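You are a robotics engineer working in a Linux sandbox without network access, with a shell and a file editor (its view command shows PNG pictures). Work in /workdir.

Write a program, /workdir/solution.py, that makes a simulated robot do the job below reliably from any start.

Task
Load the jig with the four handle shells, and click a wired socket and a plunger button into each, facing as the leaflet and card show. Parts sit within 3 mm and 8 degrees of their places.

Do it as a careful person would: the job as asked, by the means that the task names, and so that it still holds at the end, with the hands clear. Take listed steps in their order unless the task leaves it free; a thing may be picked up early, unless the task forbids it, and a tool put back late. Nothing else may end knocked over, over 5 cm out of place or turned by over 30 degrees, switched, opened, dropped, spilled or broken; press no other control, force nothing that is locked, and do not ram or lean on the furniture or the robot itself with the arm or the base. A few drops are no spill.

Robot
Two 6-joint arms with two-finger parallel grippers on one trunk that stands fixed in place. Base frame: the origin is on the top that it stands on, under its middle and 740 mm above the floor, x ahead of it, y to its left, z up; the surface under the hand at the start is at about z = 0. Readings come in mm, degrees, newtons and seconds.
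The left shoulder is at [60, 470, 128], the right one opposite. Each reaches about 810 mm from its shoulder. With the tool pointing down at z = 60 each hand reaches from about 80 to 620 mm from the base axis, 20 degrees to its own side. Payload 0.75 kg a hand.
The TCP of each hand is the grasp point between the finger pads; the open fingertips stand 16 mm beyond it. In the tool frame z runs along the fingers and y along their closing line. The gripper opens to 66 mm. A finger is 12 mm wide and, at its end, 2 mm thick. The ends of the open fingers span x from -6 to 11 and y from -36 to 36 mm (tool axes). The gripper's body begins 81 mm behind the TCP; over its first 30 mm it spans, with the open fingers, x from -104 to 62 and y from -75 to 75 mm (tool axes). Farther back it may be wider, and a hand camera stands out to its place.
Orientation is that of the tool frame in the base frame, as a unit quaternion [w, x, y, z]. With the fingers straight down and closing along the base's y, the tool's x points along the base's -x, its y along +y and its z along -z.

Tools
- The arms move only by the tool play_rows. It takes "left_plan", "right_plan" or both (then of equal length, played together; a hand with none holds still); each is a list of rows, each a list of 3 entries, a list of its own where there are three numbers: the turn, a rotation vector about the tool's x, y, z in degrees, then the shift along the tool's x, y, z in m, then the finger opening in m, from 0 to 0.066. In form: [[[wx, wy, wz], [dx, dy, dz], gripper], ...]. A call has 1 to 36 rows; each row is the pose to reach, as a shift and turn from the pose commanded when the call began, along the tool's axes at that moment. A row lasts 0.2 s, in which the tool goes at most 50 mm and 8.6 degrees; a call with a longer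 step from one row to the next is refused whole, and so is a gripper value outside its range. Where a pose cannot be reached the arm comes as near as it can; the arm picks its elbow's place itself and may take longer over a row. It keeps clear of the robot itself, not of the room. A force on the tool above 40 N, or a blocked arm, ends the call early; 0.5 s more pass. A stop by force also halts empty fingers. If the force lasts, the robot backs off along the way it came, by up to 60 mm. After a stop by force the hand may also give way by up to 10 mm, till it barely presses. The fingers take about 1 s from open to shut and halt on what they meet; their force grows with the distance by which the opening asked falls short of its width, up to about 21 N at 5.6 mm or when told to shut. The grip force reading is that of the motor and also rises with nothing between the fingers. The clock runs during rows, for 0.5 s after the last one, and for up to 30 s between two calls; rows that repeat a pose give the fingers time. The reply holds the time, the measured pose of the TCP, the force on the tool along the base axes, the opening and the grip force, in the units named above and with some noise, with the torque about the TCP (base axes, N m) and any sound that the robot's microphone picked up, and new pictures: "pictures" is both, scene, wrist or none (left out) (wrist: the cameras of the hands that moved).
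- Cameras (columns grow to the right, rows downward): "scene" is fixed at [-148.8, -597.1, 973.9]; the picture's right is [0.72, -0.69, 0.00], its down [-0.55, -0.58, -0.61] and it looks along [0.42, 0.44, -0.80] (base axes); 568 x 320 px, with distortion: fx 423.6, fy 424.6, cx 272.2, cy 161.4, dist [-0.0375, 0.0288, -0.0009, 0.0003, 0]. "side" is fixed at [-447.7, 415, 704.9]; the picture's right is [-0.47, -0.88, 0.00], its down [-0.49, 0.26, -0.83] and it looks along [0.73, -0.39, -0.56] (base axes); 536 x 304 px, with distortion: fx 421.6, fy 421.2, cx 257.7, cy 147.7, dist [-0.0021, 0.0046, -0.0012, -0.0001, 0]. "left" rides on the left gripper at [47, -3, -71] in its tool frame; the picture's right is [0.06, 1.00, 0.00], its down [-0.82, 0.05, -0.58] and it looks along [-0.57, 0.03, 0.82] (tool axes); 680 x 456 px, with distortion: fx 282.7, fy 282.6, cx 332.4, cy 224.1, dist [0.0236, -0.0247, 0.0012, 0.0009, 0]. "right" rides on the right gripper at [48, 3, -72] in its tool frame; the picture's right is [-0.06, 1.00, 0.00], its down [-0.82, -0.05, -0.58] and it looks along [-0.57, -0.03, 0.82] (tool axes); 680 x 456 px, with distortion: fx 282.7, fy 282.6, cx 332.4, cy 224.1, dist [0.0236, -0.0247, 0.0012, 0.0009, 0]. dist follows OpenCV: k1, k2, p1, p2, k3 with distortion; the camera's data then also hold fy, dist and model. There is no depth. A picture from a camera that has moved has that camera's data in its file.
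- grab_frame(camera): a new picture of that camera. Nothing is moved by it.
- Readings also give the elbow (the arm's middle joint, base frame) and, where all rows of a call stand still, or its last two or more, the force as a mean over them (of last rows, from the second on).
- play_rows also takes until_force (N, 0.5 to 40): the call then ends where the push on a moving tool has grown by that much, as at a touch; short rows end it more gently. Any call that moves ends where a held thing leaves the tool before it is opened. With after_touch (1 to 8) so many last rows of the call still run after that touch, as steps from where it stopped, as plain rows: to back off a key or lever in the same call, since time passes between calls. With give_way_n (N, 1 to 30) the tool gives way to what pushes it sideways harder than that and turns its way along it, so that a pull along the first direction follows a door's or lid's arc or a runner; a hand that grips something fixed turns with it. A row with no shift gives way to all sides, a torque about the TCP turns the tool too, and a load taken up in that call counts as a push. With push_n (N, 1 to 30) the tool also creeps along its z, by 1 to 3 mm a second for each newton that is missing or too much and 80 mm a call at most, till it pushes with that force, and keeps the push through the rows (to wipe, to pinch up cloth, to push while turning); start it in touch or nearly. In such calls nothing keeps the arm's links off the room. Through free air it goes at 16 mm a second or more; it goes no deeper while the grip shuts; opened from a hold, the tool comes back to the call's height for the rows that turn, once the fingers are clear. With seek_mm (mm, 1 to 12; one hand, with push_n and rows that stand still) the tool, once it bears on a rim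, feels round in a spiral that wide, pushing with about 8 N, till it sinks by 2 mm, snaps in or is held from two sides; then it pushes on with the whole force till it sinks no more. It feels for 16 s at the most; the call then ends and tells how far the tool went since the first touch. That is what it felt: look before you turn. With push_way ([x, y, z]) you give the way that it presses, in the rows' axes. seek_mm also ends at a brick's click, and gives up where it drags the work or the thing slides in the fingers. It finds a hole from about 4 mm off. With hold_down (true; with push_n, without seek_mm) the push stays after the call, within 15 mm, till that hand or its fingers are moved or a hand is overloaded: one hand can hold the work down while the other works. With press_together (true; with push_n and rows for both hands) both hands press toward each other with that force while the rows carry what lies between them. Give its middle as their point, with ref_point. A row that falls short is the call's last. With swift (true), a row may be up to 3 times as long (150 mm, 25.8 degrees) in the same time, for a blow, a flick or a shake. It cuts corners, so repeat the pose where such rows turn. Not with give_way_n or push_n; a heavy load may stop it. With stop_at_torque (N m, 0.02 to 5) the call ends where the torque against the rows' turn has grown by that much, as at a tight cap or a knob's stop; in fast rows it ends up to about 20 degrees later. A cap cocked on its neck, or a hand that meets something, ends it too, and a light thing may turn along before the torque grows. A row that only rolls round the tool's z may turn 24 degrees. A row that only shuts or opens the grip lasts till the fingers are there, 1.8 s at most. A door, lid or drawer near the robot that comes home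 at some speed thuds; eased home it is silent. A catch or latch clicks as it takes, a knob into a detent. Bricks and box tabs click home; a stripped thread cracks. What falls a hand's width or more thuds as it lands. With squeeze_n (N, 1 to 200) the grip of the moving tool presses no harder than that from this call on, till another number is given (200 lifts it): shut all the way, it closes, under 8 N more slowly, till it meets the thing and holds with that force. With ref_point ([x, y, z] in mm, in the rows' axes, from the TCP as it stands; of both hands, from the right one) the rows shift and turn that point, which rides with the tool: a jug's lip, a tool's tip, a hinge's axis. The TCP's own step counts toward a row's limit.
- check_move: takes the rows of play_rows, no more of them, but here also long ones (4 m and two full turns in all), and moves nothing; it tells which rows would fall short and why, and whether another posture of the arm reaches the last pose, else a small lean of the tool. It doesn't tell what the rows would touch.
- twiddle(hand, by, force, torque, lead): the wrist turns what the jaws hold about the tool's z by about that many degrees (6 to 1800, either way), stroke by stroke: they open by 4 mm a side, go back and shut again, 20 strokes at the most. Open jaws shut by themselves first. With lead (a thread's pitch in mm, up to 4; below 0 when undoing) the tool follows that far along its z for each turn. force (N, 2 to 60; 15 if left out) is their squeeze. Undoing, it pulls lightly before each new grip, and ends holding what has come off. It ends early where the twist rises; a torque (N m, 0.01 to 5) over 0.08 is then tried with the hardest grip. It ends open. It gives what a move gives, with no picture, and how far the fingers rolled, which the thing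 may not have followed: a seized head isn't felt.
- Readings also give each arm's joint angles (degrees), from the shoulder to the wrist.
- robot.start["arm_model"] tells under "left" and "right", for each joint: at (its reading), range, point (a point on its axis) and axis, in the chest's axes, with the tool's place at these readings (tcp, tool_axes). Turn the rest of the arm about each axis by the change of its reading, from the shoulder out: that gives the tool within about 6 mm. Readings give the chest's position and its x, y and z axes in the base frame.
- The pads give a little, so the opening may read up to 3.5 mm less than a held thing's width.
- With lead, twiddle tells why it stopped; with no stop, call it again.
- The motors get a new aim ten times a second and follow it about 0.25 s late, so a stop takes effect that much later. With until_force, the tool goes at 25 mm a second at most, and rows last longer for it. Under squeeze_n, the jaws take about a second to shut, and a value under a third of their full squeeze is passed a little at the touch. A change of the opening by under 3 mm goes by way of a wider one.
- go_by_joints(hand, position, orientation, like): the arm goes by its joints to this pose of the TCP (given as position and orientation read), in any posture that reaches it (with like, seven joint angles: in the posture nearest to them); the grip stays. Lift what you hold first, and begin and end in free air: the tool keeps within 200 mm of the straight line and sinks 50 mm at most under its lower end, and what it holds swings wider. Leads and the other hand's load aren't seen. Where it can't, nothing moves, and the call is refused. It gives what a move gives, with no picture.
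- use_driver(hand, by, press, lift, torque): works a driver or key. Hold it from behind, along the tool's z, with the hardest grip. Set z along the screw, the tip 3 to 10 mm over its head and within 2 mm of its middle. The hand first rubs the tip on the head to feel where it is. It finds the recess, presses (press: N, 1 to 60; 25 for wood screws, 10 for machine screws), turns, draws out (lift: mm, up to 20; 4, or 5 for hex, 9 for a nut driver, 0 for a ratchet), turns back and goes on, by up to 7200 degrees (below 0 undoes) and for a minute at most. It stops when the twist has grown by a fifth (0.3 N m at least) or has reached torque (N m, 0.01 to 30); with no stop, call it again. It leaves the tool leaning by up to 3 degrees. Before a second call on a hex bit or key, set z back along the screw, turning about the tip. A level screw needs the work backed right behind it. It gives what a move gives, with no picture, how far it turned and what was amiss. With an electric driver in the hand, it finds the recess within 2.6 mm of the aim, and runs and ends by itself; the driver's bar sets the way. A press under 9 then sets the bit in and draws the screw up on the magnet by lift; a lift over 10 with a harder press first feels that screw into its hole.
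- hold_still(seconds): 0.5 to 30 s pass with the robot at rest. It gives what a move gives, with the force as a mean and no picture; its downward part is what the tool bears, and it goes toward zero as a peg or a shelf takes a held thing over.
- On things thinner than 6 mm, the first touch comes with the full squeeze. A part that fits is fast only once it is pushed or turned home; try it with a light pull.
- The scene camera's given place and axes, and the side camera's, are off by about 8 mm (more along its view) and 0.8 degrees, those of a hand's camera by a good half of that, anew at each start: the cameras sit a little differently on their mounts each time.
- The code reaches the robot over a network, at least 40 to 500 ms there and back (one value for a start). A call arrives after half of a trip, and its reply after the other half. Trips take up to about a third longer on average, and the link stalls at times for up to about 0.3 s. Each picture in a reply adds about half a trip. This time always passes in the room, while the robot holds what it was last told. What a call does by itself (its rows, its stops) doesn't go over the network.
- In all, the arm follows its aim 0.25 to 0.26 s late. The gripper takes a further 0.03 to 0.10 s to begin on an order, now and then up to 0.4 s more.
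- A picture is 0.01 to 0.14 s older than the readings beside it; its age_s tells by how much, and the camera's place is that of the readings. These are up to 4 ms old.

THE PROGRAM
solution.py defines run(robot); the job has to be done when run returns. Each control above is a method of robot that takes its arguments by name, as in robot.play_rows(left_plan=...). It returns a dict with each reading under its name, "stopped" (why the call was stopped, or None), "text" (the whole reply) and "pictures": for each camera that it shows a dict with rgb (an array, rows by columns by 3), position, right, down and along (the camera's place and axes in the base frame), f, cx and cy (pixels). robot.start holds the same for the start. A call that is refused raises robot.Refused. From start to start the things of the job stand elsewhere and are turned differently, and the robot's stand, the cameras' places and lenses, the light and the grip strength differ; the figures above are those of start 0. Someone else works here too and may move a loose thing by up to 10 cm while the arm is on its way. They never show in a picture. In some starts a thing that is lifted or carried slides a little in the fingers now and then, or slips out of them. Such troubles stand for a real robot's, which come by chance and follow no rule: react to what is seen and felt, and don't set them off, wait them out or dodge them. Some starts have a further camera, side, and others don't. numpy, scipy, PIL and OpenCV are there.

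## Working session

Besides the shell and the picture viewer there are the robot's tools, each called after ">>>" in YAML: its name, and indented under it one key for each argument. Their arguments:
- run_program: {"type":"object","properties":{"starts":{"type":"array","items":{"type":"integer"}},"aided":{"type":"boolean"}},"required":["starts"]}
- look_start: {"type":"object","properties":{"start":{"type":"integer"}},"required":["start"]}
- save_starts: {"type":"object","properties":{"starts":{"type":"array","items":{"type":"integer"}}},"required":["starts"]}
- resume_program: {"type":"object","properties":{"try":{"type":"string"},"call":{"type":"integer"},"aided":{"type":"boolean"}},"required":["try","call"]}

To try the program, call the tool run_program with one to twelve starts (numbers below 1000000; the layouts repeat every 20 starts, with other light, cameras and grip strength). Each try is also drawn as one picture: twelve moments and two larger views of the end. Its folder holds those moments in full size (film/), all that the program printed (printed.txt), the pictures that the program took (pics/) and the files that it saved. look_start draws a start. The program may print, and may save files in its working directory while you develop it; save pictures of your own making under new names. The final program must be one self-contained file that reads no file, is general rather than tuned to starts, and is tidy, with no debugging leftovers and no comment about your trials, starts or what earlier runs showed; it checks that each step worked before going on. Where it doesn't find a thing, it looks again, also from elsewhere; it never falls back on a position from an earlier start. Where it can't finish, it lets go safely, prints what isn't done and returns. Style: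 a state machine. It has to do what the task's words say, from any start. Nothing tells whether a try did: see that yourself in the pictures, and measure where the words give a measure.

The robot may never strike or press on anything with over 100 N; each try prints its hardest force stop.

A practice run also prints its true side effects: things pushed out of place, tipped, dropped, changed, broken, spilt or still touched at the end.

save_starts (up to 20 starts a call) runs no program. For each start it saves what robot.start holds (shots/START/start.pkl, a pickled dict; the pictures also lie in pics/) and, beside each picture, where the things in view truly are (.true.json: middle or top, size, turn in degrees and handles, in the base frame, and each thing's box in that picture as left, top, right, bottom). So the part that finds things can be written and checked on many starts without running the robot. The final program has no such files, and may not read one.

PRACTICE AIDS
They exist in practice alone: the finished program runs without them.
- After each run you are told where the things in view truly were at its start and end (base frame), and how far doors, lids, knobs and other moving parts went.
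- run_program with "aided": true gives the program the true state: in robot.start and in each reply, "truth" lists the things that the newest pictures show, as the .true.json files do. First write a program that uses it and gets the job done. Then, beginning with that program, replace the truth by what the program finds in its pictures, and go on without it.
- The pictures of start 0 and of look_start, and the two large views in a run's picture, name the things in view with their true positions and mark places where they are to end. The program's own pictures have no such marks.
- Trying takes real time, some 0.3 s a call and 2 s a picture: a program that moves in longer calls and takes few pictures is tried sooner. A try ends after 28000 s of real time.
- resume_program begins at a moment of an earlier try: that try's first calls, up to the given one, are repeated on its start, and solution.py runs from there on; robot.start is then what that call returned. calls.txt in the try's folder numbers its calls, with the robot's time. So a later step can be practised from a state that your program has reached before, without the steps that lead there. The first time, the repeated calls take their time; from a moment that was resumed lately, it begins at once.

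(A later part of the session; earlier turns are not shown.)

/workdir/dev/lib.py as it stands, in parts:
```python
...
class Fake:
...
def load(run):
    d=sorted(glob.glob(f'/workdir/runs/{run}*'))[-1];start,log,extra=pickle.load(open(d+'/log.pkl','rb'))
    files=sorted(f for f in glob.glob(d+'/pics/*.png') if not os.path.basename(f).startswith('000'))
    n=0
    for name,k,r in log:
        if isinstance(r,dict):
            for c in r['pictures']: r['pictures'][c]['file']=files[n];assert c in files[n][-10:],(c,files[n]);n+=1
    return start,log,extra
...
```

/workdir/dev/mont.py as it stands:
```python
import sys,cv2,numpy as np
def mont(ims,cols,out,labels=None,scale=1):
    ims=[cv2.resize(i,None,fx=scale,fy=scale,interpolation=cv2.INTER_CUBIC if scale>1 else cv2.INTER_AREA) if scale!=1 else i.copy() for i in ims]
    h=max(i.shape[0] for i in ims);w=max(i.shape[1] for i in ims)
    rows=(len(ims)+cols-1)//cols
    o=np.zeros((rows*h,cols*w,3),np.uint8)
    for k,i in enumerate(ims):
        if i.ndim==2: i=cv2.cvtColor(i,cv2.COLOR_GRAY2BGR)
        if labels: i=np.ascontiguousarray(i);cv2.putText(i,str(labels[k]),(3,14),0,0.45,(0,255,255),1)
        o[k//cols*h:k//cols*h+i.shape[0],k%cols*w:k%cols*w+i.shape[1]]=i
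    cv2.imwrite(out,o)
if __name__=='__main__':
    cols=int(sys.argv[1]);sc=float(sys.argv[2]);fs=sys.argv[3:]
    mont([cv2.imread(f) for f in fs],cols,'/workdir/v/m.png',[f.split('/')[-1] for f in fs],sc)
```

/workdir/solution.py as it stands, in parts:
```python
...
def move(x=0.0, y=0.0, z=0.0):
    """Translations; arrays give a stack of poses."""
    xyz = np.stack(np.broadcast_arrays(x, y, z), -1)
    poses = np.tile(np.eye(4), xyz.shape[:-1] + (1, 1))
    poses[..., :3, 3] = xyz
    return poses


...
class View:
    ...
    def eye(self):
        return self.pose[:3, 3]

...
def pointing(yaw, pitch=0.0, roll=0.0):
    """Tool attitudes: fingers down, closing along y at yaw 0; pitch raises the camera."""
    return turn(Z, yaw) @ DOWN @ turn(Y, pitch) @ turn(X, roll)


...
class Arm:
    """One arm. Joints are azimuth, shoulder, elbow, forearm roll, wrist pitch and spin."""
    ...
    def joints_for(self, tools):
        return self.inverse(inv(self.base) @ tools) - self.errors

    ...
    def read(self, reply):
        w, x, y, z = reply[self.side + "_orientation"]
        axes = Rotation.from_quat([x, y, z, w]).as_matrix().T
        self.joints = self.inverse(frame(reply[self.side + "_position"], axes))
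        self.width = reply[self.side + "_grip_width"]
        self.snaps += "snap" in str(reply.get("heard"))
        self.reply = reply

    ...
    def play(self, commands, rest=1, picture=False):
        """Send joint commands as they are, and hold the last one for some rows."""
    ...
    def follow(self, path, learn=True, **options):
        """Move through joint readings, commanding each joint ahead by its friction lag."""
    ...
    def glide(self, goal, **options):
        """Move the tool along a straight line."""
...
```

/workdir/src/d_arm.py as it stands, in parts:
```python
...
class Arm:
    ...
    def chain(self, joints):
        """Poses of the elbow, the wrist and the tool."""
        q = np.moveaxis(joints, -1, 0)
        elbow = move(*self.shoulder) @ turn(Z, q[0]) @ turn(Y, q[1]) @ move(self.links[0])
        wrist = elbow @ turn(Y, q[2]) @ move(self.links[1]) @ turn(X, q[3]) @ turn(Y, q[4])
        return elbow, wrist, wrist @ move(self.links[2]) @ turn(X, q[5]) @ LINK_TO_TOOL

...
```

View /workdir/v/m.png

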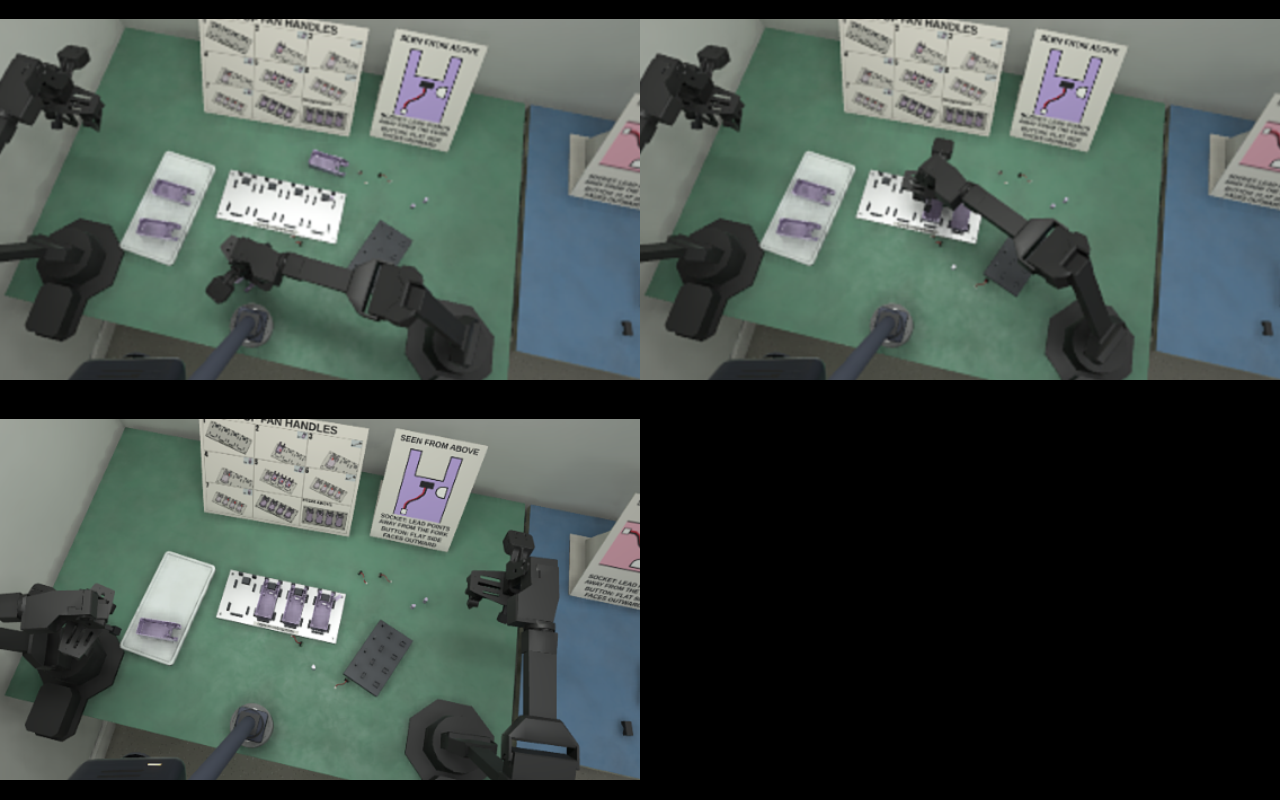

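```bash
cd /workdir && cat > dev/e1.py <<'E'
def run(robot):
    L,R=arms=[Arm(robot,s) for s in ('left','right')];D=[]
    def do(a,tag,c,rest=1):
        a.play(c,rest=rest);D.append((a.side,tag,a.command.copy(),a.joints.copy(),a.reply['time']))
    def wait(a,tag,s):
        a.read(robot.hold_still(seconds=s));D.append((a.side,tag,a.command.copy(),a.joints.copy(),a.reply['time']))
    L.follow(L.joints_for(move(330,440,250)@pointing(0)));a=R
    for y in (-110,-10):
        a.follow(a.joints_for(move(320,y,130)@pointing(0,8)));a.glide(move(320,y,90)@pointing(0,8));c=a.command.copy();do(a,'start',c)
        wait(a,'wait',1);wait(a,'wait',3)
        for j,big,small in ((1,2.6,.15),(2,1.5,.1),(0,.6,.06)):
            e=np.eye(6)[j]
            for sgn in (1,-1,1):
                c=c+sgn*big*e;do(a,f'big{j}',c)
                for k in range(4 if y==-110 else 2): c=c+sgn*small*e;do(a,f'small{j}',c)
            wait(a,'wait',2)
            if j==1: c=c-1.0*e;do(a,'mid',c)
    pickle.dump(D,open('D.pkl','wb'))
E
cat src/[a-y]_*.py dev/e1.py dev/rec.py > solution.py
```

```text
(no output)
```

>>> run_program:
  starts: [41]

```text
start 41: the program ran to its end; ended at 111 s after 91 calls; force stops 0; side effects: none; picture: runs/014_start41/film.png
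truly, at the start (base frame, mm): handle shell middle [129.0, 26.0, 14.0], turned 150.0 degrees; handle shell middle [175.0, 291.0, 24.0], turned -86.0 degrees; handle shell middle [280.0, 287.0, 24.0], turned -94.0 degrees; handle shell middle [475.0, 22.0, 14.0], turned 119.0 degrees; wired socket middle [442.0, -190.0, 2.0], turned 65.0 degrees; plunger button middle [329.0, -121.0, 20.0], turned -94.0 degrees; wired socket middle [229.0, -55.0, 2.0], turned -96.0 degrees; plunger button middle [411.0, -363.0, 10.0], turned -1.0 degrees; wired socket middle [148.0, -190.0, 2.0], turned -24.0 degrees; plunger button middle [336.0, -92.0, 20.0], turned 62.0 degrees; wired socket middle [454.0, -249.0, 2.0], turned 95.0 degrees; plunger button middle [386.0, -334.0, 10.0], turned 97.0 degrees; long parts block middle [233.0, -267.0, 14.0], turned -113.0 degrees; narrow foam tray middle [246.0, 293.0, 8.0], turned -96.0 degrees; detail card middle [666.0, -297.0, 133.0], turned -90.0 degrees; leaflet middle [644.0, 83.0, 133.0], turned -88.0 degrees
truly, at the end (base frame, mm): handle shell middle [129.0, 26.0, 14.0], turned 150.0 degrees; handle shell middle [175.0, 291.0, 24.0], turned -86.0 degrees; handle shell middle [280.0, 287.0, 24.0], turned -94.0 degrees; handle shell middle [475.0, 22.0, 14.0], turned 119.0 degrees; wired socket middle [442.0, -190.0, 2.0], turned 65.0 degrees; plunger button middle [329.0, -121.0, 20.0], turned -94.0 degrees; wired socket middle [229.0, -55.0, 2.0], turned -96.0 degrees; wired socket middle [148.0, -190.0, 2.0], turned -24.0 degrees; plunger button middle [336.0, -92.0, 20.0], turned 62.0 degrees; wired socket middle [454.0, -249.0, 2.0], turned 95.0 degrees; plunger button middle [386.0, -334.0, 10.0], turned 97.0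 degrees; long parts block middle [233.0, -267.0, 14.0], turned -113.0 degrees; narrow foam tray middle [246.0, 293.0, 8.0], turned -96.0 degrees; leaflet middle [644.0, 83.0, 133.0], turned -88.0 degrees; detail card middle [666.0, -297.0, 133.0], turned -90.0 degrees
```

```bash
cd /workdir && python - <<'E'
import pickle,glob,numpy as np
np.set_printoptions(suppress=True,precision=2,linewidth=170,floatmode='fixed',sign=' ')
D=pickle.load(open(sorted(glob.glob('runs/*/D.pkl'))[-1],'rb'))
for p,d in zip(D,D[1:]): print('%-7s'%d[1],'%.1f'%(d[4]-p[4]),(d[2]-p[2])[:3],(d[3]-p[3])[[0,1,2,4]],(d[3]-d[2])[[0,1,2,4]])
E
```

```text
wait    1.7 [ 0.00  0.00  0.00] [ 0.04  0.06  0.03 -0.00] [ 0.17 -0.54 -0.38  0.00]
wait    3.6 [ 0.00  0.00  0.00] [-0.07  0.03  0.17 -0.03] [ 0.11 -0.51 -0.21 -0.03]
big1    1.0 [ 0.00  2.60  0.00] [ 0.03  2.38  0.05 -0.05] [ 0.14 -0.74 -0.17 -0.08]
small1  1.0 [ 0.00  0.15  0.00] [-0.01  0.10 -0.05  0.11] [ 0.13 -0.79 -0.22  0.03]
small1  1.0 [ 0.00  0.15  0.00] [-0.03  0.30 -0.05  0.07] [ 0.10 -0.64 -0.27  0.11]
small1  1.0 [ 0.00  0.15  0.00] [ 0.03  0.05 -0.03  0.07] [ 0.13 -0.74 -0.30  0.18]
small1  1.0 [ 0.00  0.15  0.00] [-0.06  0.26  0.13 -0.15] [ 0.07 -0.63 -0.17  0.03]
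big1    1.0 [ 0.00 -2.60  0.00] [ 0.04 -0.56  0.10 -0.10] [ 0.11  1.40 -0.07 -0.07]
small1  1.0 [ 0.00 -0.15  0.00] [ 0.01 -0.03  0.00  0.02] [ 0.12  1.53 -0.07 -0.04]
small1  1.1 [ 0.00 -0.15  0.00] [-0.06 -0.08  0.03 -0.03] [ 0.06  1.59 -0.04 -0.07]
small1  1.0 [ 0.00 -0.15  0.00] [ 0.02 -0.02 -0.03  0.13] [ 0.08  1.72 -0.07  0.06]
small1  1.0 [ 0.00 -0.15  0.00] [ 0.00 -0.36 -0.05  0.00] [ 0.08  1.52 -0.12  0.06]
big1    1.0 [ 0.00  2.60  0.00] [ 0.03  0.22  0.11 -0.07] [ 0.11 -0.87 -0.01 -0.02]
small1  1.0 [ 0.00  0.15  0.00] [-0.02  0.32 -0.10  0.11] [ 0.10 -0.70 -0.12  0.09]
small1  1.0 [ 0.00  0.15  0.00] [ 0.00  0.01  0.01 -0.02] [ 0.10 -0.84 -0.11  0.08]
small1  1.0 [ 0.00  0.15  0.00] [ 0.00  0.43 -0.03  0.09] [ 0.10 -0.56 -0.14  0.17]
small1  1.0 [ 0.00  0.15  0.00] [ 0.01  0.16 -0.04  0.04] [ 0.11 -0.56 -0.17  0.21]
wait    2.6 [ 0.00  0.00  0.00] [ 0.00  0.02  0.03 -0.05] [ 0.11 -0.54 -0.15  0.16]
mid     1.0 [ 0.00 -1.00  0.00] [-0.01 -0.01  0.02 -0.01] [ 0.10  0.45 -0.13  0.15]
big2    1.0 [ 0.00  0.00  1.50] [-0.04  0.07  0.93  0.05] [ 0.07  0.52 -0.69  0.21]
small2  1.0 [ 0.00  0.00  0.10] [ 0.03  0.03 -0.02  0.08] [ 0.09  0.55 -0.82  0.29]
small2  1.0 [ 0.00  0.00  0.10] [ 0.02 -0.14  0.64 -0.25] [ 0.12  0.41 -0.27  0.04]
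small2  1.0 [ 0.00  0.00  0.10] [-0.03 -0.02  0.06 -0.13] [ 0.09  0.39 -0.31 -0.09]
small2  1.1 [ 0.00  0.00  0.10] [ 0.00 -0.02  0.43 -0.17] [ 0.09  0.37  0.02 -0.25]
big2    1.1 [ 0.00  0.00 -1.50] [-0.04  0.08 -1.27  0.37] [ 0.05  0.46  0.25  0.12]
small2  1.0 [ 0.00  0.00 -0.10] [ 0.05 -0.02 -0.30  0.15] [ 0.10  0.44  0.05  0.27]
small2  1.0 [ 0.00  0.00 -0.10] [ 0.01 -0.01 -0.40  0.17] [ 0.11  0.43 -0.25  0.43]
small2  1.0 [ 0.00  0.00 -0.10] [ 0.01  0.01 -0.03  0.02] [ 0.12  0.44 -0.18  0.46]
small2  1.0 [ 0.00  0.00 -0.10] [ 0.00 -0.09  0.11 -0.18] [ 0.12  0.35  0.03  0.28]
big2    1.0 [ 0.00  0.00  1.50] [-0.00  0.11  0.98 -0.19] [ 0.12  0.46 -0.49  0.09]
small2  1.0 [ 0.00  0.00  0.10] [-0.03 -0.00  0.02  0.06] [ 0.09  0.46 -0.57  0.15]
small2  1.1 [ 0.00  0.00  0.10] [ 0.03  0.04 -0.04  0.08] [ 0.12  0.50 -0.71  0.23]
small2  1.0 [ 0.00  0.00  0.10] [-0.03 -0.09  0.35 -0.19] [ 0.10  0.41 -0.46  0.04]
small2  1.0 [ 0.00  0.00  0.10] [-0.02 -0.05  0.25 -0.11] [ 0.08  0.36 -0.31 -0.06]
wait    2.6 [ 0.00  0.00  0.00] [ 0.04  0.00  0.06  0.02] [ 0.11  0.36 -0.25 -0.04]
big0    1.0 [ 0.60  0.00  0.00] [ 0.34 -0.00  0.06 -0.08] [-0.15  0.36 -0.18 -0.12]
small0  1.0 [ 0.06  0.00  0.00] [ 0.01 -0.01  0.02 -0.01] [-0.20  0.35 -0.17 -0.13]
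small0  1.0 [ 0.06  0.00  0.00] [ 0.01 -0.01  0.02 -0.01] [-0.25  0.34 -0.15 -0.14]
small0  1.0 [ 0.06  0.00  0.00] [ 0.18  0.01 -0.03  0.09] [-0.12  0.35 -0.18 -0.05]
small0  1.2 [ 0.06  0.00  0.00] [ 0.02 -0.02  0.04 -0.02] [-0.16  0.33 -0.14 -0.07]
big0    1.0 [-0.60  0.00  0.00] [-0.19 -0.01  0.07 -0.05] [ 0.25  0.32 -0.07 -0.12]
small0  1.0 [-0.06  0.00  0.00] [-0.12 -0.01  0.03 -0.02] [ 0.18  0.31 -0.04 -0.15]
small0  1.0 [-0.06  0.00  0.00] [-0.03 -0.02  0.03 -0.01] [ 0.22  0.29 -0.01 -0.15]
small0  1.0 [-0.06  0.00  0.00] [-0.01 -0.01  0.03 -0.02] [ 0.27  0.29  0.02 -0.18]
small0  1.0 [-0.06  0.00  0.00] [-0.01  0.01 -0.02  0.01] [ 0.32  0.30  0.00 -0.17]
big0    1.0 [ 0.60  0.00  0.00] [ 0.10 -0.01 -0.00  0.02] [-0.18  0.29 -0.00 -0.15]
small0  1.0 [ 0.06  0.00  0.00] [ 0.02 -0.00 -0.01  0.02] [-0.22  0.28 -0.01 -0.14]
small0  1.0 [ 0.06  0.00  0.00] [ 0.10  0.05 -0.10  0.13] [-0.19  0.33 -0.11 -0.01]
small0  1.0 [ 0.06  0.00  0.00] [ 0.08 -0.01 -0.01  0.01] [-0.17  0.33 -0.12  0.00]
small0  1.1 [ 0.06  0.00  0.00] [-0.01 -0.05  0.05 -0.09] [-0.23  0.28 -0.07 -0.09]
wait    2.6 [ 0.00  0.00  0.00] [ 0.02  0.01 -0.04  0.02] [-0.21  0.29 -0.11 -0.07]
start   3.8 [  5.79  13.23 -32.79] [  6.20  14.74 -33.65  12.85] [ 0.20  1.79 -0.97  0.58]
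wait    1.6 [ 0.00  0.00  0.00] [-0.01 -0.05  0.09 -0.04] [ 0.19  1.75 -0.88  0.55]
wait    3.6 [ 0.00  0.00  0.00] [-0.03 -0.07  0.08 -0.02] [ 0.16  1.68 -0.80  0.53]
big1    1.0 [ 0.00  2.60  0.00] [-0.05  0.51  0.21 -0.24] [ 0.11 -0.42 -0.59  0.29]
small1  1.0 [ 0.00  0.15  0.00] [ 0.02  0.10 -0.02 -0.14] [ 0.13 -0.47 -0.61  0.15]
small1  1.0 [ 0.00  0.15  0.00] [ 0.01  0.57 -0.15  0.25] [ 0.14 -0.05 -0.76  0.41]
big1    1.0 [ 0.00 -2.60  0.00] [-0.01 -0.18 -0.07  0.07] [ 0.13  2.37 -0.84  0.47]
small1  1.0 [ 0.00 -0.15  0.00] [-0.02 -0.20  0.03  0.04] [ 0.11  2.32 -0.80  0.51]
small1  1.1 [ 0.00 -0.15  0.00] [-0.01 -0.02 -0.04  0.06] [ 0.10  2.45 -0.84  0.58]
big1    1.0 [ 0.00  2.60  0.00] [ 0.03 -0.12  0.44 -0.39] [ 0.12 -0.27 -0.40  0.19]
small1  1.0 [ 0.00  0.15  0.00] [-0.02  0.05  0.20 -0.18] [ 0.10 -0.37 -0.21  0.01]
small1  1.0 [ 0.00  0.15  0.00] [ 0.01 -0.04  0.14 -0.26] [ 0.11 -0.57 -0.07 -0.25]
wait    2.6 [ 0.00  0.00  0.00] [-0.02  0.16 -0.08  0.09] [ 0.09 -0.41 -0.15 -0.16]
mid     1.0 [ 0.00 -1.00  0.00] [-0.04  0.01  0.03  0.38] [ 0.06  0.60 -0.12  0.22]
big2    1.0 [ 0.00  0.00  1.50] [ 0.02 -0.04  1.32 -0.20] [ 0.08  0.56 -0.30  0.02]
small2  1.0 [ 0.00  0.00  0.10] [-0.01 -0.03  0.03 -0.00] [ 0.07  0.54 -0.37  0.02]
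small2  1.0 [ 0.00  0.00  0.10] [-0.01 -0.02  0.05 -0.03] [ 0.07  0.52 -0.42 -0.01]
big2    1.0 [ 0.00  0.00 -1.50] [ 0.04 -0.03 -0.51  0.06] [ 0.10  0.49  0.57  0.04]
small2  1.1 [ 0.00  0.00 -0.10] [-0.01 -0.02 -0.03 -0.05] [ 0.09  0.47  0.65 -0.01]
small2  1.0 [ 0.00  0.00 -0.10] [-0.01  0.10 -0.27  0.18] [ 0.08  0.57  0.47  0.17]
big2    1.0 [ 0.00  0.00  1.50] [ 0.01 -0.10  0.64 -0.12] [ 0.09  0.47 -0.39  0.05]
small2  1.0 [ 0.00  0.00  0.10] [-0.00 -0.05  0.15 -0.10] [ 0.09  0.42 -0.34 -0.05]
small2  1.0 [ 0.00  0.00  0.10] [ 0.00  0.05  0.42 -0.22] [ 0.09  0.47 -0.02 -0.27]
wait    2.6 [ 0.00  0.00  0.00] [-0.01 -0.01  0.00  0.01] [ 0.08  0.46 -0.02 -0.26]
big0    1.0 [ 0.60  0.00  0.00] [ 0.47  0.04 -0.06  0.08] [-0.05  0.50 -0.08 -0.18]
small0  1.0 [ 0.06  0.00  0.00] [-0.03  0.05 -0.08  0.10] [-0.14  0.55 -0.15 -0.08]
small0  1.1 [ 0.06  0.00  0.00] [ 0.09 -0.01 -0.04  0.04] [-0.11  0.54 -0.19 -0.04]
big0    1.0 [-0.60  0.00  0.00] [-0.21  0.02 -0.04  0.03] [ 0.28  0.56 -0.23 -0.01]
small0  1.0 [-0.06  0.00  0.00] [-0.06 -0.02  0.02  0.00] [ 0.29  0.54 -0.21 -0.01]
small0  1.0 [-0.06  0.00  0.00] [-0.05 -0.01  0.02 -0.00] [ 0.29  0.53 -0.19 -0.01]
big0    1.0 [ 0.60  0.00  0.00] [ 0.32 -0.09  0.10 -0.05] [ 0.01  0.44 -0.09 -0.06]
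small0  1.0 [ 0.06  0.00  0.00] [ 0.03  0.08 -0.15  0.16] [-0.02  0.52 -0.23  0.11]
small0  1.0 [ 0.06  0.00  0.00] [ 0.06  0.01  0.04 -0.06] [-0.02  0.53 -0.19  0.05]
wait    2.6 [ 0.00  0.00  0.00] [ 0.04 -0.01  0.02 -0.01] [ 0.02  0.52 -0.17  0.04]
```

```bash
cd /workdir/dev && python - <<'E'
from lib import *
start,log,_=pickle.load(open('../runs/014_start41/log.pkl','rb'));a=Arm(Fake(start),'right')
np.set_printoptions(suppress=True,precision=2,linewidth=170,floatmode='fixed',sign=' ')
D=pickle.load(open('../runs/014_start41/D.pkl','rb'));R={r['time']:r for n,k,r in log}
print(start['arm_model']['right'].keys(), start['arm_model']['right']['at'])
J=np.array([R[d[4]]['right_joint angles'] for d in D]);Q=np.array([d[3] for d in D]);C=np.array([d[2] for d in D])
print(J[0],Q[0]);M=np.c_[J,np.ones(len(J))]
for j,k in zip(range(6),(0,1,3,4,5,6)):
    s=np.sign(np.corrcoef(J[:,k],Q[:,j])[0,1]);e=Q[:,j]-s*J[:,k];print(j,s,e.mean().round(2),e[:54].std().round(3),e[54:].std().round(3))
for i in list(range(17,36))+list(range(57,76)):
    r=R[D[i][4]];print('%-7s'%D[i][1],J[i,[1,3,5]],r['right_position'],r['right_orientation'],a.chain(C[i])[2][:3,3],r['right_elbow'])
E
```

```text
dict_keys(['at', 'range', 'point', 'axis', 'slides', 'tcp', 'tool_axes']) [41.12, 9.59, 0.0, 79.76, -0.05, 91.41, 41.07]
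[ 51.30  23.80   0.00  84.20   6.70  77.20  49.20] [ 51.27 -55.01  73.06   6.67  77.15  49.26]
0 1.0 0.03 0.028 0.035
1 1.0 -78.82 0.045 0.064
2 1.0 -11.17 0.065 0.086
3 1.0 -0.03 0.052 0.045
4 1.0 -0.05 0.066 0.087
5 1.0 0.07 0.061 0.066
small1  [ 27.00  84.50  77.30] [316.7, -114.3, 62.0] [-0.092, -0.001, 0.996, -0.024] [ 316.29 -115.01   56.96] [178.1, -321.8, 367.9]
wait    [ 27.10  84.50  77.30] [316.7, -114.3, 61.7] [-0.092, -0.001, 0.996, -0.024] [ 316.29 -115.01   56.96] [179.0, -322.0, 368.1]
mid     [ 27.10  84.50  77.30] [316.7, -114.4, 61.7] [-0.092, -0.001, 0.996, -0.024] [ 317.02 -114.10   64.60] [179.0, -322.0, 368.1]
big2    [ 27.10  85.60  77.30] [313.5, -118.6, 57.2] [-0.098, 0.001, 0.995, -0.031] [ 311.96 -120.38   58.13] [179.0, -322.0, 368.1]
small2  [ 27.00  85.60  77.30] [313.4, -118.8, 57.1] [-0.098, 0.0, 0.995, -0.032] [ 311.62 -120.80   57.71] [179.0, -322.0, 368.1]
small2  [ 27.00  86.00  77.30] [311.8, -120.7, 55.3] [-0.099, 0.001, 0.994, -0.034] [ 311.27 -121.23   57.29] [179.0, -322.0, 368.1]
small2  [ 27.00  86.10  77.20] [311.9, -120.6, 55.1] [-0.099, 0.001, 0.994, -0.033] [ 310.93 -121.65   56.87] [179.0, -322.0, 368.1]
small2  [ 27.00  86.50  77.00] [310.9, -122.1, 53.3] [-0.1, 0.001, 0.994, -0.035] [ 310.59 -122.08   56.45] [179.0, -322.0, 368.1]
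big2    [ 27.00  85.40  77.30] [314.5, -117.8, 58.3] [-0.096, 0.0, 0.995, -0.029] [ 315.68 -115.76   62.85] [179.0, -322.0, 368.1]
small2  [ 27.00  85.00  77.40] [314.9, -116.7, 59.8] [-0.095, 0.0, 0.995, -0.028] [ 316.02 -115.34   63.29] [179.0, -322.0, 368.1]
small2  [ 27.00  84.60  77.60] [316.1, -115.7, 61.6] [-0.093, -0.001, 0.995, -0.027] [ 316.35 -114.93   63.72] [179.0, -322.0, 368.1]
small2  [ 27.00  84.60  77.60] [316.1, -115.6, 61.7] [-0.093, -0.001, 0.995, -0.027] [ 316.69 -114.51   64.16] [179.0, -322.0, 368.1]
small2  [ 27.00  84.60  77.60] [316.2, -115.5, 61.8] [-0.092, -0.001, 0.995, -0.026] [ 317.02 -114.10   64.60] [179.0, -322.0, 368.1]
big2    [ 27.00  85.70  77.20] [313.2, -119.2, 56.7] [-0.097, -0.001, 0.995, -0.032] [ 311.96 -120.38   58.13] [179.0, -322.0, 368.1]
small2  [ 27.00  85.80  77.30] [313.0, -119.4, 56.7] [-0.098, -0.001, 0.995, -0.032] [ 311.62 -120.80   57.71] [179.0, -322.0, 368.1]
small2  [ 27.00  85.80  77.30] [312.9, -119.5, 56.6] [-0.098, -0.001, 0.995, -0.033] [ 311.27 -121.23   57.29] [179.0, -322.0, 368.1]
small2  [ 27.00  86.00  77.20] [312.1, -120.3, 55.7] [-0.099, 0.0, 0.995, -0.033] [ 310.93 -121.65   56.87] [178.1, -322.0, 368.1]
small2  [ 27.00  86.20  77.20] [311.8, -121.3, 54.9] [-0.099, 0.0, 0.994, -0.034] [ 310.59 -122.08   56.45] [178.1, -322.0, 368.1]
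wait    [ 27.00  86.30  77.10] [311.5, -121.6, 54.6] [-0.099, 0.0, 0.994, -0.035] [ 310.59 -122.08   56.45] [177.9, -323.0, 367.9]
small1  [ 42.70  53.00  89.80] [319.7, -11.0, 81.1] [-0.076, -0.001, 0.997, -0.008] [319.08 -12.50  76.94] [190.9, -261.0, 308.1]
big1    [ 42.50  53.00  89.80] [320.7, -11.4, 83.0] [-0.073, -0.001, 0.997, -0.008] [320.03 -11.00 100.81] [190.9, -261.1, 308.9]
small1  [ 42.30  53.00  89.80] [320.2, -11.2, 84.8] [-0.074, -0.001, 0.997, -0.006] [320.06 -10.94 102.19] [191.0, -262.1, 310.2]
small1  [ 42.20  53.00  89.90] [320.3, -11.3, 85.2] [-0.074, -0.001, 0.997, -0.006] [320.10 -10.89 103.57] [191.0, -262.1, 310.2]
big1    [ 42.20  53.30  89.60] [320.2, -11.6, 84.0] [-0.073, 0.0, 0.997, -0.006] [319.22 -12.28  79.69] [191.0, -262.1, 310.2]
small1  [ 42.20  53.60  89.40] [320.0, -11.7, 82.6] [-0.074, 0.0, 0.997, -0.006] [319.15 -12.39  78.31] [191.0, -262.1, 310.2]
small1  [ 42.20  53.60  89.20] [320.2, -11.4, 82.2] [-0.073, 0.0, 0.997, -0.005] [319.08 -12.50  76.94] [191.0, -262.1, 310.2]
wait    [ 42.30  53.70  89.20] [320.2, -11.5, 81.2] [-0.074, 0.0, 0.997, -0.006] [319.08 -12.50  76.94] [191.0, -262.1, 310.2]
mid     [ 42.30  53.70  89.50] [319.7, -12.9, 81.1] [-0.076, -0.001, 0.997, -0.009] [319.51 -11.82  86.11] [191.0, -262.1, 310.2]
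big2    [ 42.30  55.00  89.40] [317.1, -16.7, 75.0] [-0.081, 0.0, 0.997, -0.017] [316.30 -16.91  78.81] [191.0, -262.1, 310.2]
small2  [ 42.30  55.00  89.40] [317.1, -16.8, 75.1] [-0.081, 0.0, 0.997, -0.017] [316.09 -17.25  78.32] [191.0, -262.1, 310.2]
small2  [ 42.30  55.00  89.50] [317.1, -16.9, 75.0] [-0.081, 0.0, 0.997, -0.017] [315.87 -17.60  77.84] [191.0, -262.1, 310.2]
big2    [ 42.30  54.40  89.50] [318.1, -15.3, 77.7] [-0.078, 0.0, 0.997, -0.014] [319.09 -12.49  85.13] [191.0, -262.1, 310.2]
small2  [ 42.30  54.40  89.50] [318.2, -15.0, 78.0] [-0.078, 0.0, 0.997, -0.013] [319.30 -12.15  85.62] [191.0, -262.1, 310.2]
small2  [ 42.30  54.30  89.50] [318.5, -14.7, 78.5] [-0.078, 0.0, 0.997, -0.013] [319.51 -11.82  86.11] [191.0, -262.1, 310.2]
big2    [ 42.30  54.80  89.50] [317.3, -16.4, 76.3] [-0.08, 0.0, 0.997, -0.016] [316.30 -16.91  78.81] [191.0, -262.1, 310.2]
small2  [ 42.30  54.80  89.50] [317.2, -16.6, 76.0] [-0.08, 0.0, 0.997, -0.016] [316.09 -17.25  78.32] [191.0, -262.1, 310.2]
small2  [ 42.30  55.30  89.30] [316.7, -17.5, 73.4] [-0.081, 0.0, 0.997, -0.018] [315.87 -17.60  77.84] [191.0, -262.1, 310.2]
wait    [ 42.20  55.30  89.30] [316.8, -17.6, 73.5] [-0.081, 0.0, 0.997, -0.018] [315.87 -17.60  77.84] [191.0, -262.1, 310.2]
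```

```bash
cd /workdir; wc -l src/*; cat src/d_arm.py
```

```text
   186 src/a_geometry.py
   133 src/b_models.py
   265 src/c_vision.py
   193 src/d_arm.py
   163 src/e_rig.py
   158 src/f_site.py
   121 src/g_find.py
   132 src/h_kinds.py
   113 src/i_bench.py
   212 src/j_plan.py
   451 src/k_job.py
  2127 total
# --------------------------------------------------------------------------- arms

DOWN = turn(Y, 180)
LINK_TO_TOOL = turn(Y, 90)
WIDE = 66.0


def pointing(yaw, pitch=0.0, roll=0.0):
    """Tool attitudes: fingers down, closing along y at yaw 0; pitch raises the camera."""
    return turn(Z, yaw) @ DOWN @ turn(Y, pitch) @ turn(X, roll)


class Trouble(Exception):
    """A step did not work; the state machine decides how to go on."""


class Unreachable(Trouble):
    """The arm can't get to a pose."""


class Arm:
    """One arm. Joints are azimuth, shoulder, elbow, forearm roll, wrist pitch and spin."""

    LOWEST = np.array([-172, -170, 15, -110, 15, -172.0])
    HIGHEST = np.array([172, -11, 160, 110, 122, 172.0])

    def __init__(self, robot, side):
        self.robot, self.side = robot, side
        start = robot.start
        model = start["arm_model"][side]
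        points = np.array(model["point"]) + start["chest position"]
        tool = frame(np.add(model["tcp"], start["chest position"]), model["tool_axes"])
        self.shoulder = points[1]
        self.links = norm(np.diff([points[1], points[3], points[5], tool[:3, 3]], axis=0))
        self.sign = np.sign(self.shoulder[1])
        self.told_mount = inv(tool) @ View(start["pictures"][side]).pose
        self.mount, self.errors, self.base = self.told_mount, np.zeros(6), np.eye(4)
        # Where friction leaves each joint, from its command, after a move down or up.
        self.lags = np.array([[0.25, 1.7, 0.45, -0.25, 0.5, 0.5], [-0.12, -0.5, -0.7, -0.4, -0.1, -0.1]])
        self.command, self.heading = self.inverse(tool), np.zeros(6)
        self.opening, self.snaps = WIDE, 0
        self.read(start)

    def chain(self, joints):
        """Poses of the elbow, the wrist and the tool."""
        q = np.moveaxis(joints, -1, 0)
        elbow = move(*self.shoulder) @ turn(Z, q[0]) @ turn(Y, q[1]) @ move(self.links[0])
        wrist = elbow @ turn(Y, q[2]) @ move(self.links[1]) @ turn(X, q[3]) @ turn(Y, q[4])
        return elbow, wrist, wrist @ move(self.links[2]) @ turn(X, q[5]) @ LINK_TO_TOOL

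    def inverse(self, tools):
        upper, fore, hand = self.links
        out = tools[..., :3, 3] - hand * tools[..., :3, 2] - self.shoulder
        azimuth = np.degrees(np.arctan2(out[..., 1], out[..., 0]))
        cosine = (norm(out) ** 2 - upper ** 2 - fore ** 2) / (2 * upper * fore)
        bend = np.arccos(np.clip(cosine, -1, 1))
        raised = np.arctan2(out[..., 2], norm(out[..., :2]))
        raised += np.arctan2(fore * np.sin(bend), upper + fore * np.cos(bend))
        rest = turn(Y, np.degrees(raised - bend)) @ turn(Z, -azimuth) @ tools @ LINK_TO_TOOL.T
        wrist = [np.arctan2(rest[..., 1, 0], -rest[..., 2, 0]),
                 np.arccos(np.clip(rest[..., 0, 0], -1, 1)),
                 np.arctan2(rest[..., 0, 1], rest[..., 0, 2])]
        return np.stack([azimuth, *np.degrees([-raised, bend, *wrist])], -1)

    def tool_at(self, joints):
        """Where the tool truly is at these joint readings."""
        return self.base @ self.chain(joints + self.errors)[2]

    def joints_for(self, tools):
        return self.inverse(inv(self.base) @ tools) - self.errors

    def room(self, joints):
        """Degrees to the nearest limit; the elbow may not lean out, where a wall can be."""
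        azimuth, shoulder = np.radians(joints[..., 0]), np.radians(joints[..., 1])
        lean = np.degrees(self.sign * np.cos(shoulder) * np.sin(azimuth))
        return np.minimum(np.minimum(joints - self.LOWEST, self.HIGHEST - joints).min(-1),
                          2 * (6.5 - lean))

    @property
    def tool(self):
        return self.tool_at(self.joints)

    def read(self, reply):
        w, x, y, z = reply[self.side + "_orientation"]
        axes = Rotation.from_quat([x, y, z, w]).as_matrix().T
        self.joints = self.inverse(frame(reply[self.side + "_position"], axes))
        self.width = reply[self.side + "_grip_width"]
        self.snaps += "snap" in str(reply.get("heard"))
        self.reply = reply

    def rows_through(self, commands, widest=100):
        """As many of the commands as one call can take, as rows."""
        poses = self.chain(np.vstack([self.command, commands[:34]]))[2]
        twists = twist_of(inv(poses[0]) @ poses[1:])
        for before, turned in zip(twists[:, 3:], twists[1:, 3:]):
            if norm(turned - 360 * unit(turned) - before) < norm(turned - before):
                turned -= 360 * unit(turned)
        twists = twists[np.cumsum(norm(twists[:, 3:]) > widest) == 0]
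        return [[t[3:].tolist(), (t[:3] / 1000).tolist(), self.opening / 1000] for t in twists]

    def subdivide(self, commands):
        """Joint commands from the present one through the given ones, one row apart."""
        knots = np.vstack([self.command, commands])
        lengths = np.abs(np.diff(knots, axis=0)).max(1) + 1e-6
        marks = np.r_[0, lengths.cumsum()]
        fine = np.union1d(marks, np.arange(0, marks[-1], 0.5))
        dense = np.stack([np.interp(fine, marks, column) for column in knots.T], 1)
        poses = self.chain(dense)[2]
        steps = twist_of(inv(poses[:-1]) @ poses[1:])
        effort = np.r_[0, np.maximum(norm(steps[:, :3]) / 40, norm(steps[:, 3:]) / 6.5).cumsum()]
        effort += np.arange(len(effort)) * 1e-9
        stops = np.linspace(0, effort[-1], int(effort[-1]) + 2)[1:]
        return np.stack([np.interp(stops, effort, column) for column in dense.T], 1)

    def play(self, commands, rest=1, picture=False):
        """Send joint commands as they are, and hold the last one for some rows."""
        commands = self.subdivide(commands)
        while len(commands):
            rows = self.rows_through(commands)
            reached, commands = commands[len(rows) - 1], commands[len(rows):]
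            last = len(commands) == 0
            if last:
                rows += [rows[-1]] * min(rest, 36 - len(rows))
            self.read(self.robot.play_rows(**{self.side + "_plan": rows},
                                           pictures="wrist" if picture and last else "none"))
            self.command = reached
            short = "out of reach" in self.reply["text"] or np.abs(self.joints - reached).max() > 9
            if self.reply["stopped"] or short:
                self.command, self.heading = self.joints, np.zeros(6)
                if self.reply["stopped"]:
                    raise Trouble(f"the {self.side} arm was stopped: {self.reply['stopped']}")
                raise Unreachable(f"the {self.side} arm fell short of a pose")

    def can_follow(self, path):
        """Ask the robot whether it would meet itself on this joint path."""
        commands = self.subdivide(path)
        commands = commands[np.linspace(0, len(commands) - 1, min(len(commands), 34)).astype(int)]
        answer = self.robot.check_move(**{self.side + "_plan": self.rows_through(commands, 260)})
        return "fall short" not in answer["text"]

    def follow(self, path, learn=True, **options):
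        """Move through joint readings, commanding each joint ahead by its friction lag."""
        commands, command, here = [], self.command, self.joints
        heading, run = self.heading.copy(), np.zeros(6)
        for joints in np.atleast_2d(path):
            step = joints - here
            moving = np.abs(step) > np.where(step * heading > 0, 0.025, 0.07)
            run = np.where(moving, np.where(step * heading > 0, run, 0) + np.abs(step), run)
            heading = np.where(moving, np.sign(step), heading)
            command = np.where(moving, joints - np.where(heading > 0, *self.lags[::-1]), command)
            here = np.where(moving, joints, here)
            commands.append(command)
        self.heading = heading
        self.play(np.array(commands), **options)
        if learn:
            way, each = (heading > 0).astype(int), np.arange(6)
            surprise = self.joints - self.command - self.lags[way, each]
            self.lags[way, each] += np.clip(surprise, -0.6, 0.6) * 0.6 * (run > 0)

    def glide(self, goal, **options):
        """Move the tool along a straight line."""
        here = self.tool
        gap = twist_of(inv(here) @ goal)
        shares = np.linspace(0, 1, int(max(norm(gap[:3]) / 6, norm(gap[3:]) / 3)) + 2)[1:]
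        path = self.joints_for(here @ nudge(gap * shares[:, None]))
        if self.room(path[-1]) < -2 or np.abs(np.diff(path, axis=0, prepend=[self.joints])).max() > 30:
            raise Unreachable(f"a pose is out of the {self.side} arm's reach")
        self.follow(path, **options)

    def settle(self, goal, across, height, tries=5, learn=True):
        """Correct until the fingertips are at the goal."""
        for _ in range(tries):
            miss = apply(self.tool, TIP) - apply(goal, TIP)
            if norm(miss[:2]) < across and abs(miss[2]) < height:
                break
            self.glide(goal, learn=learn)

    def lift(self, height):
        self.glide(move(z=height) @ self.tool, learn=False)

    def shove(self, depth):
        """Lower the command, so that the soft joints press harder on what the tool touches."""
        self.play(self.inverse(move(z=-depth) @ self.chain(self.command)[2]))

    def grip(self, opening):
        self.opening = float(np.clip(opening, 0, WIDE))
        self.play(self.command, rest=6)

    def photograph(self):
        self.play(self.command, picture=True)
        return View(self.reply["pictures"][self.side], self, self.width)
```

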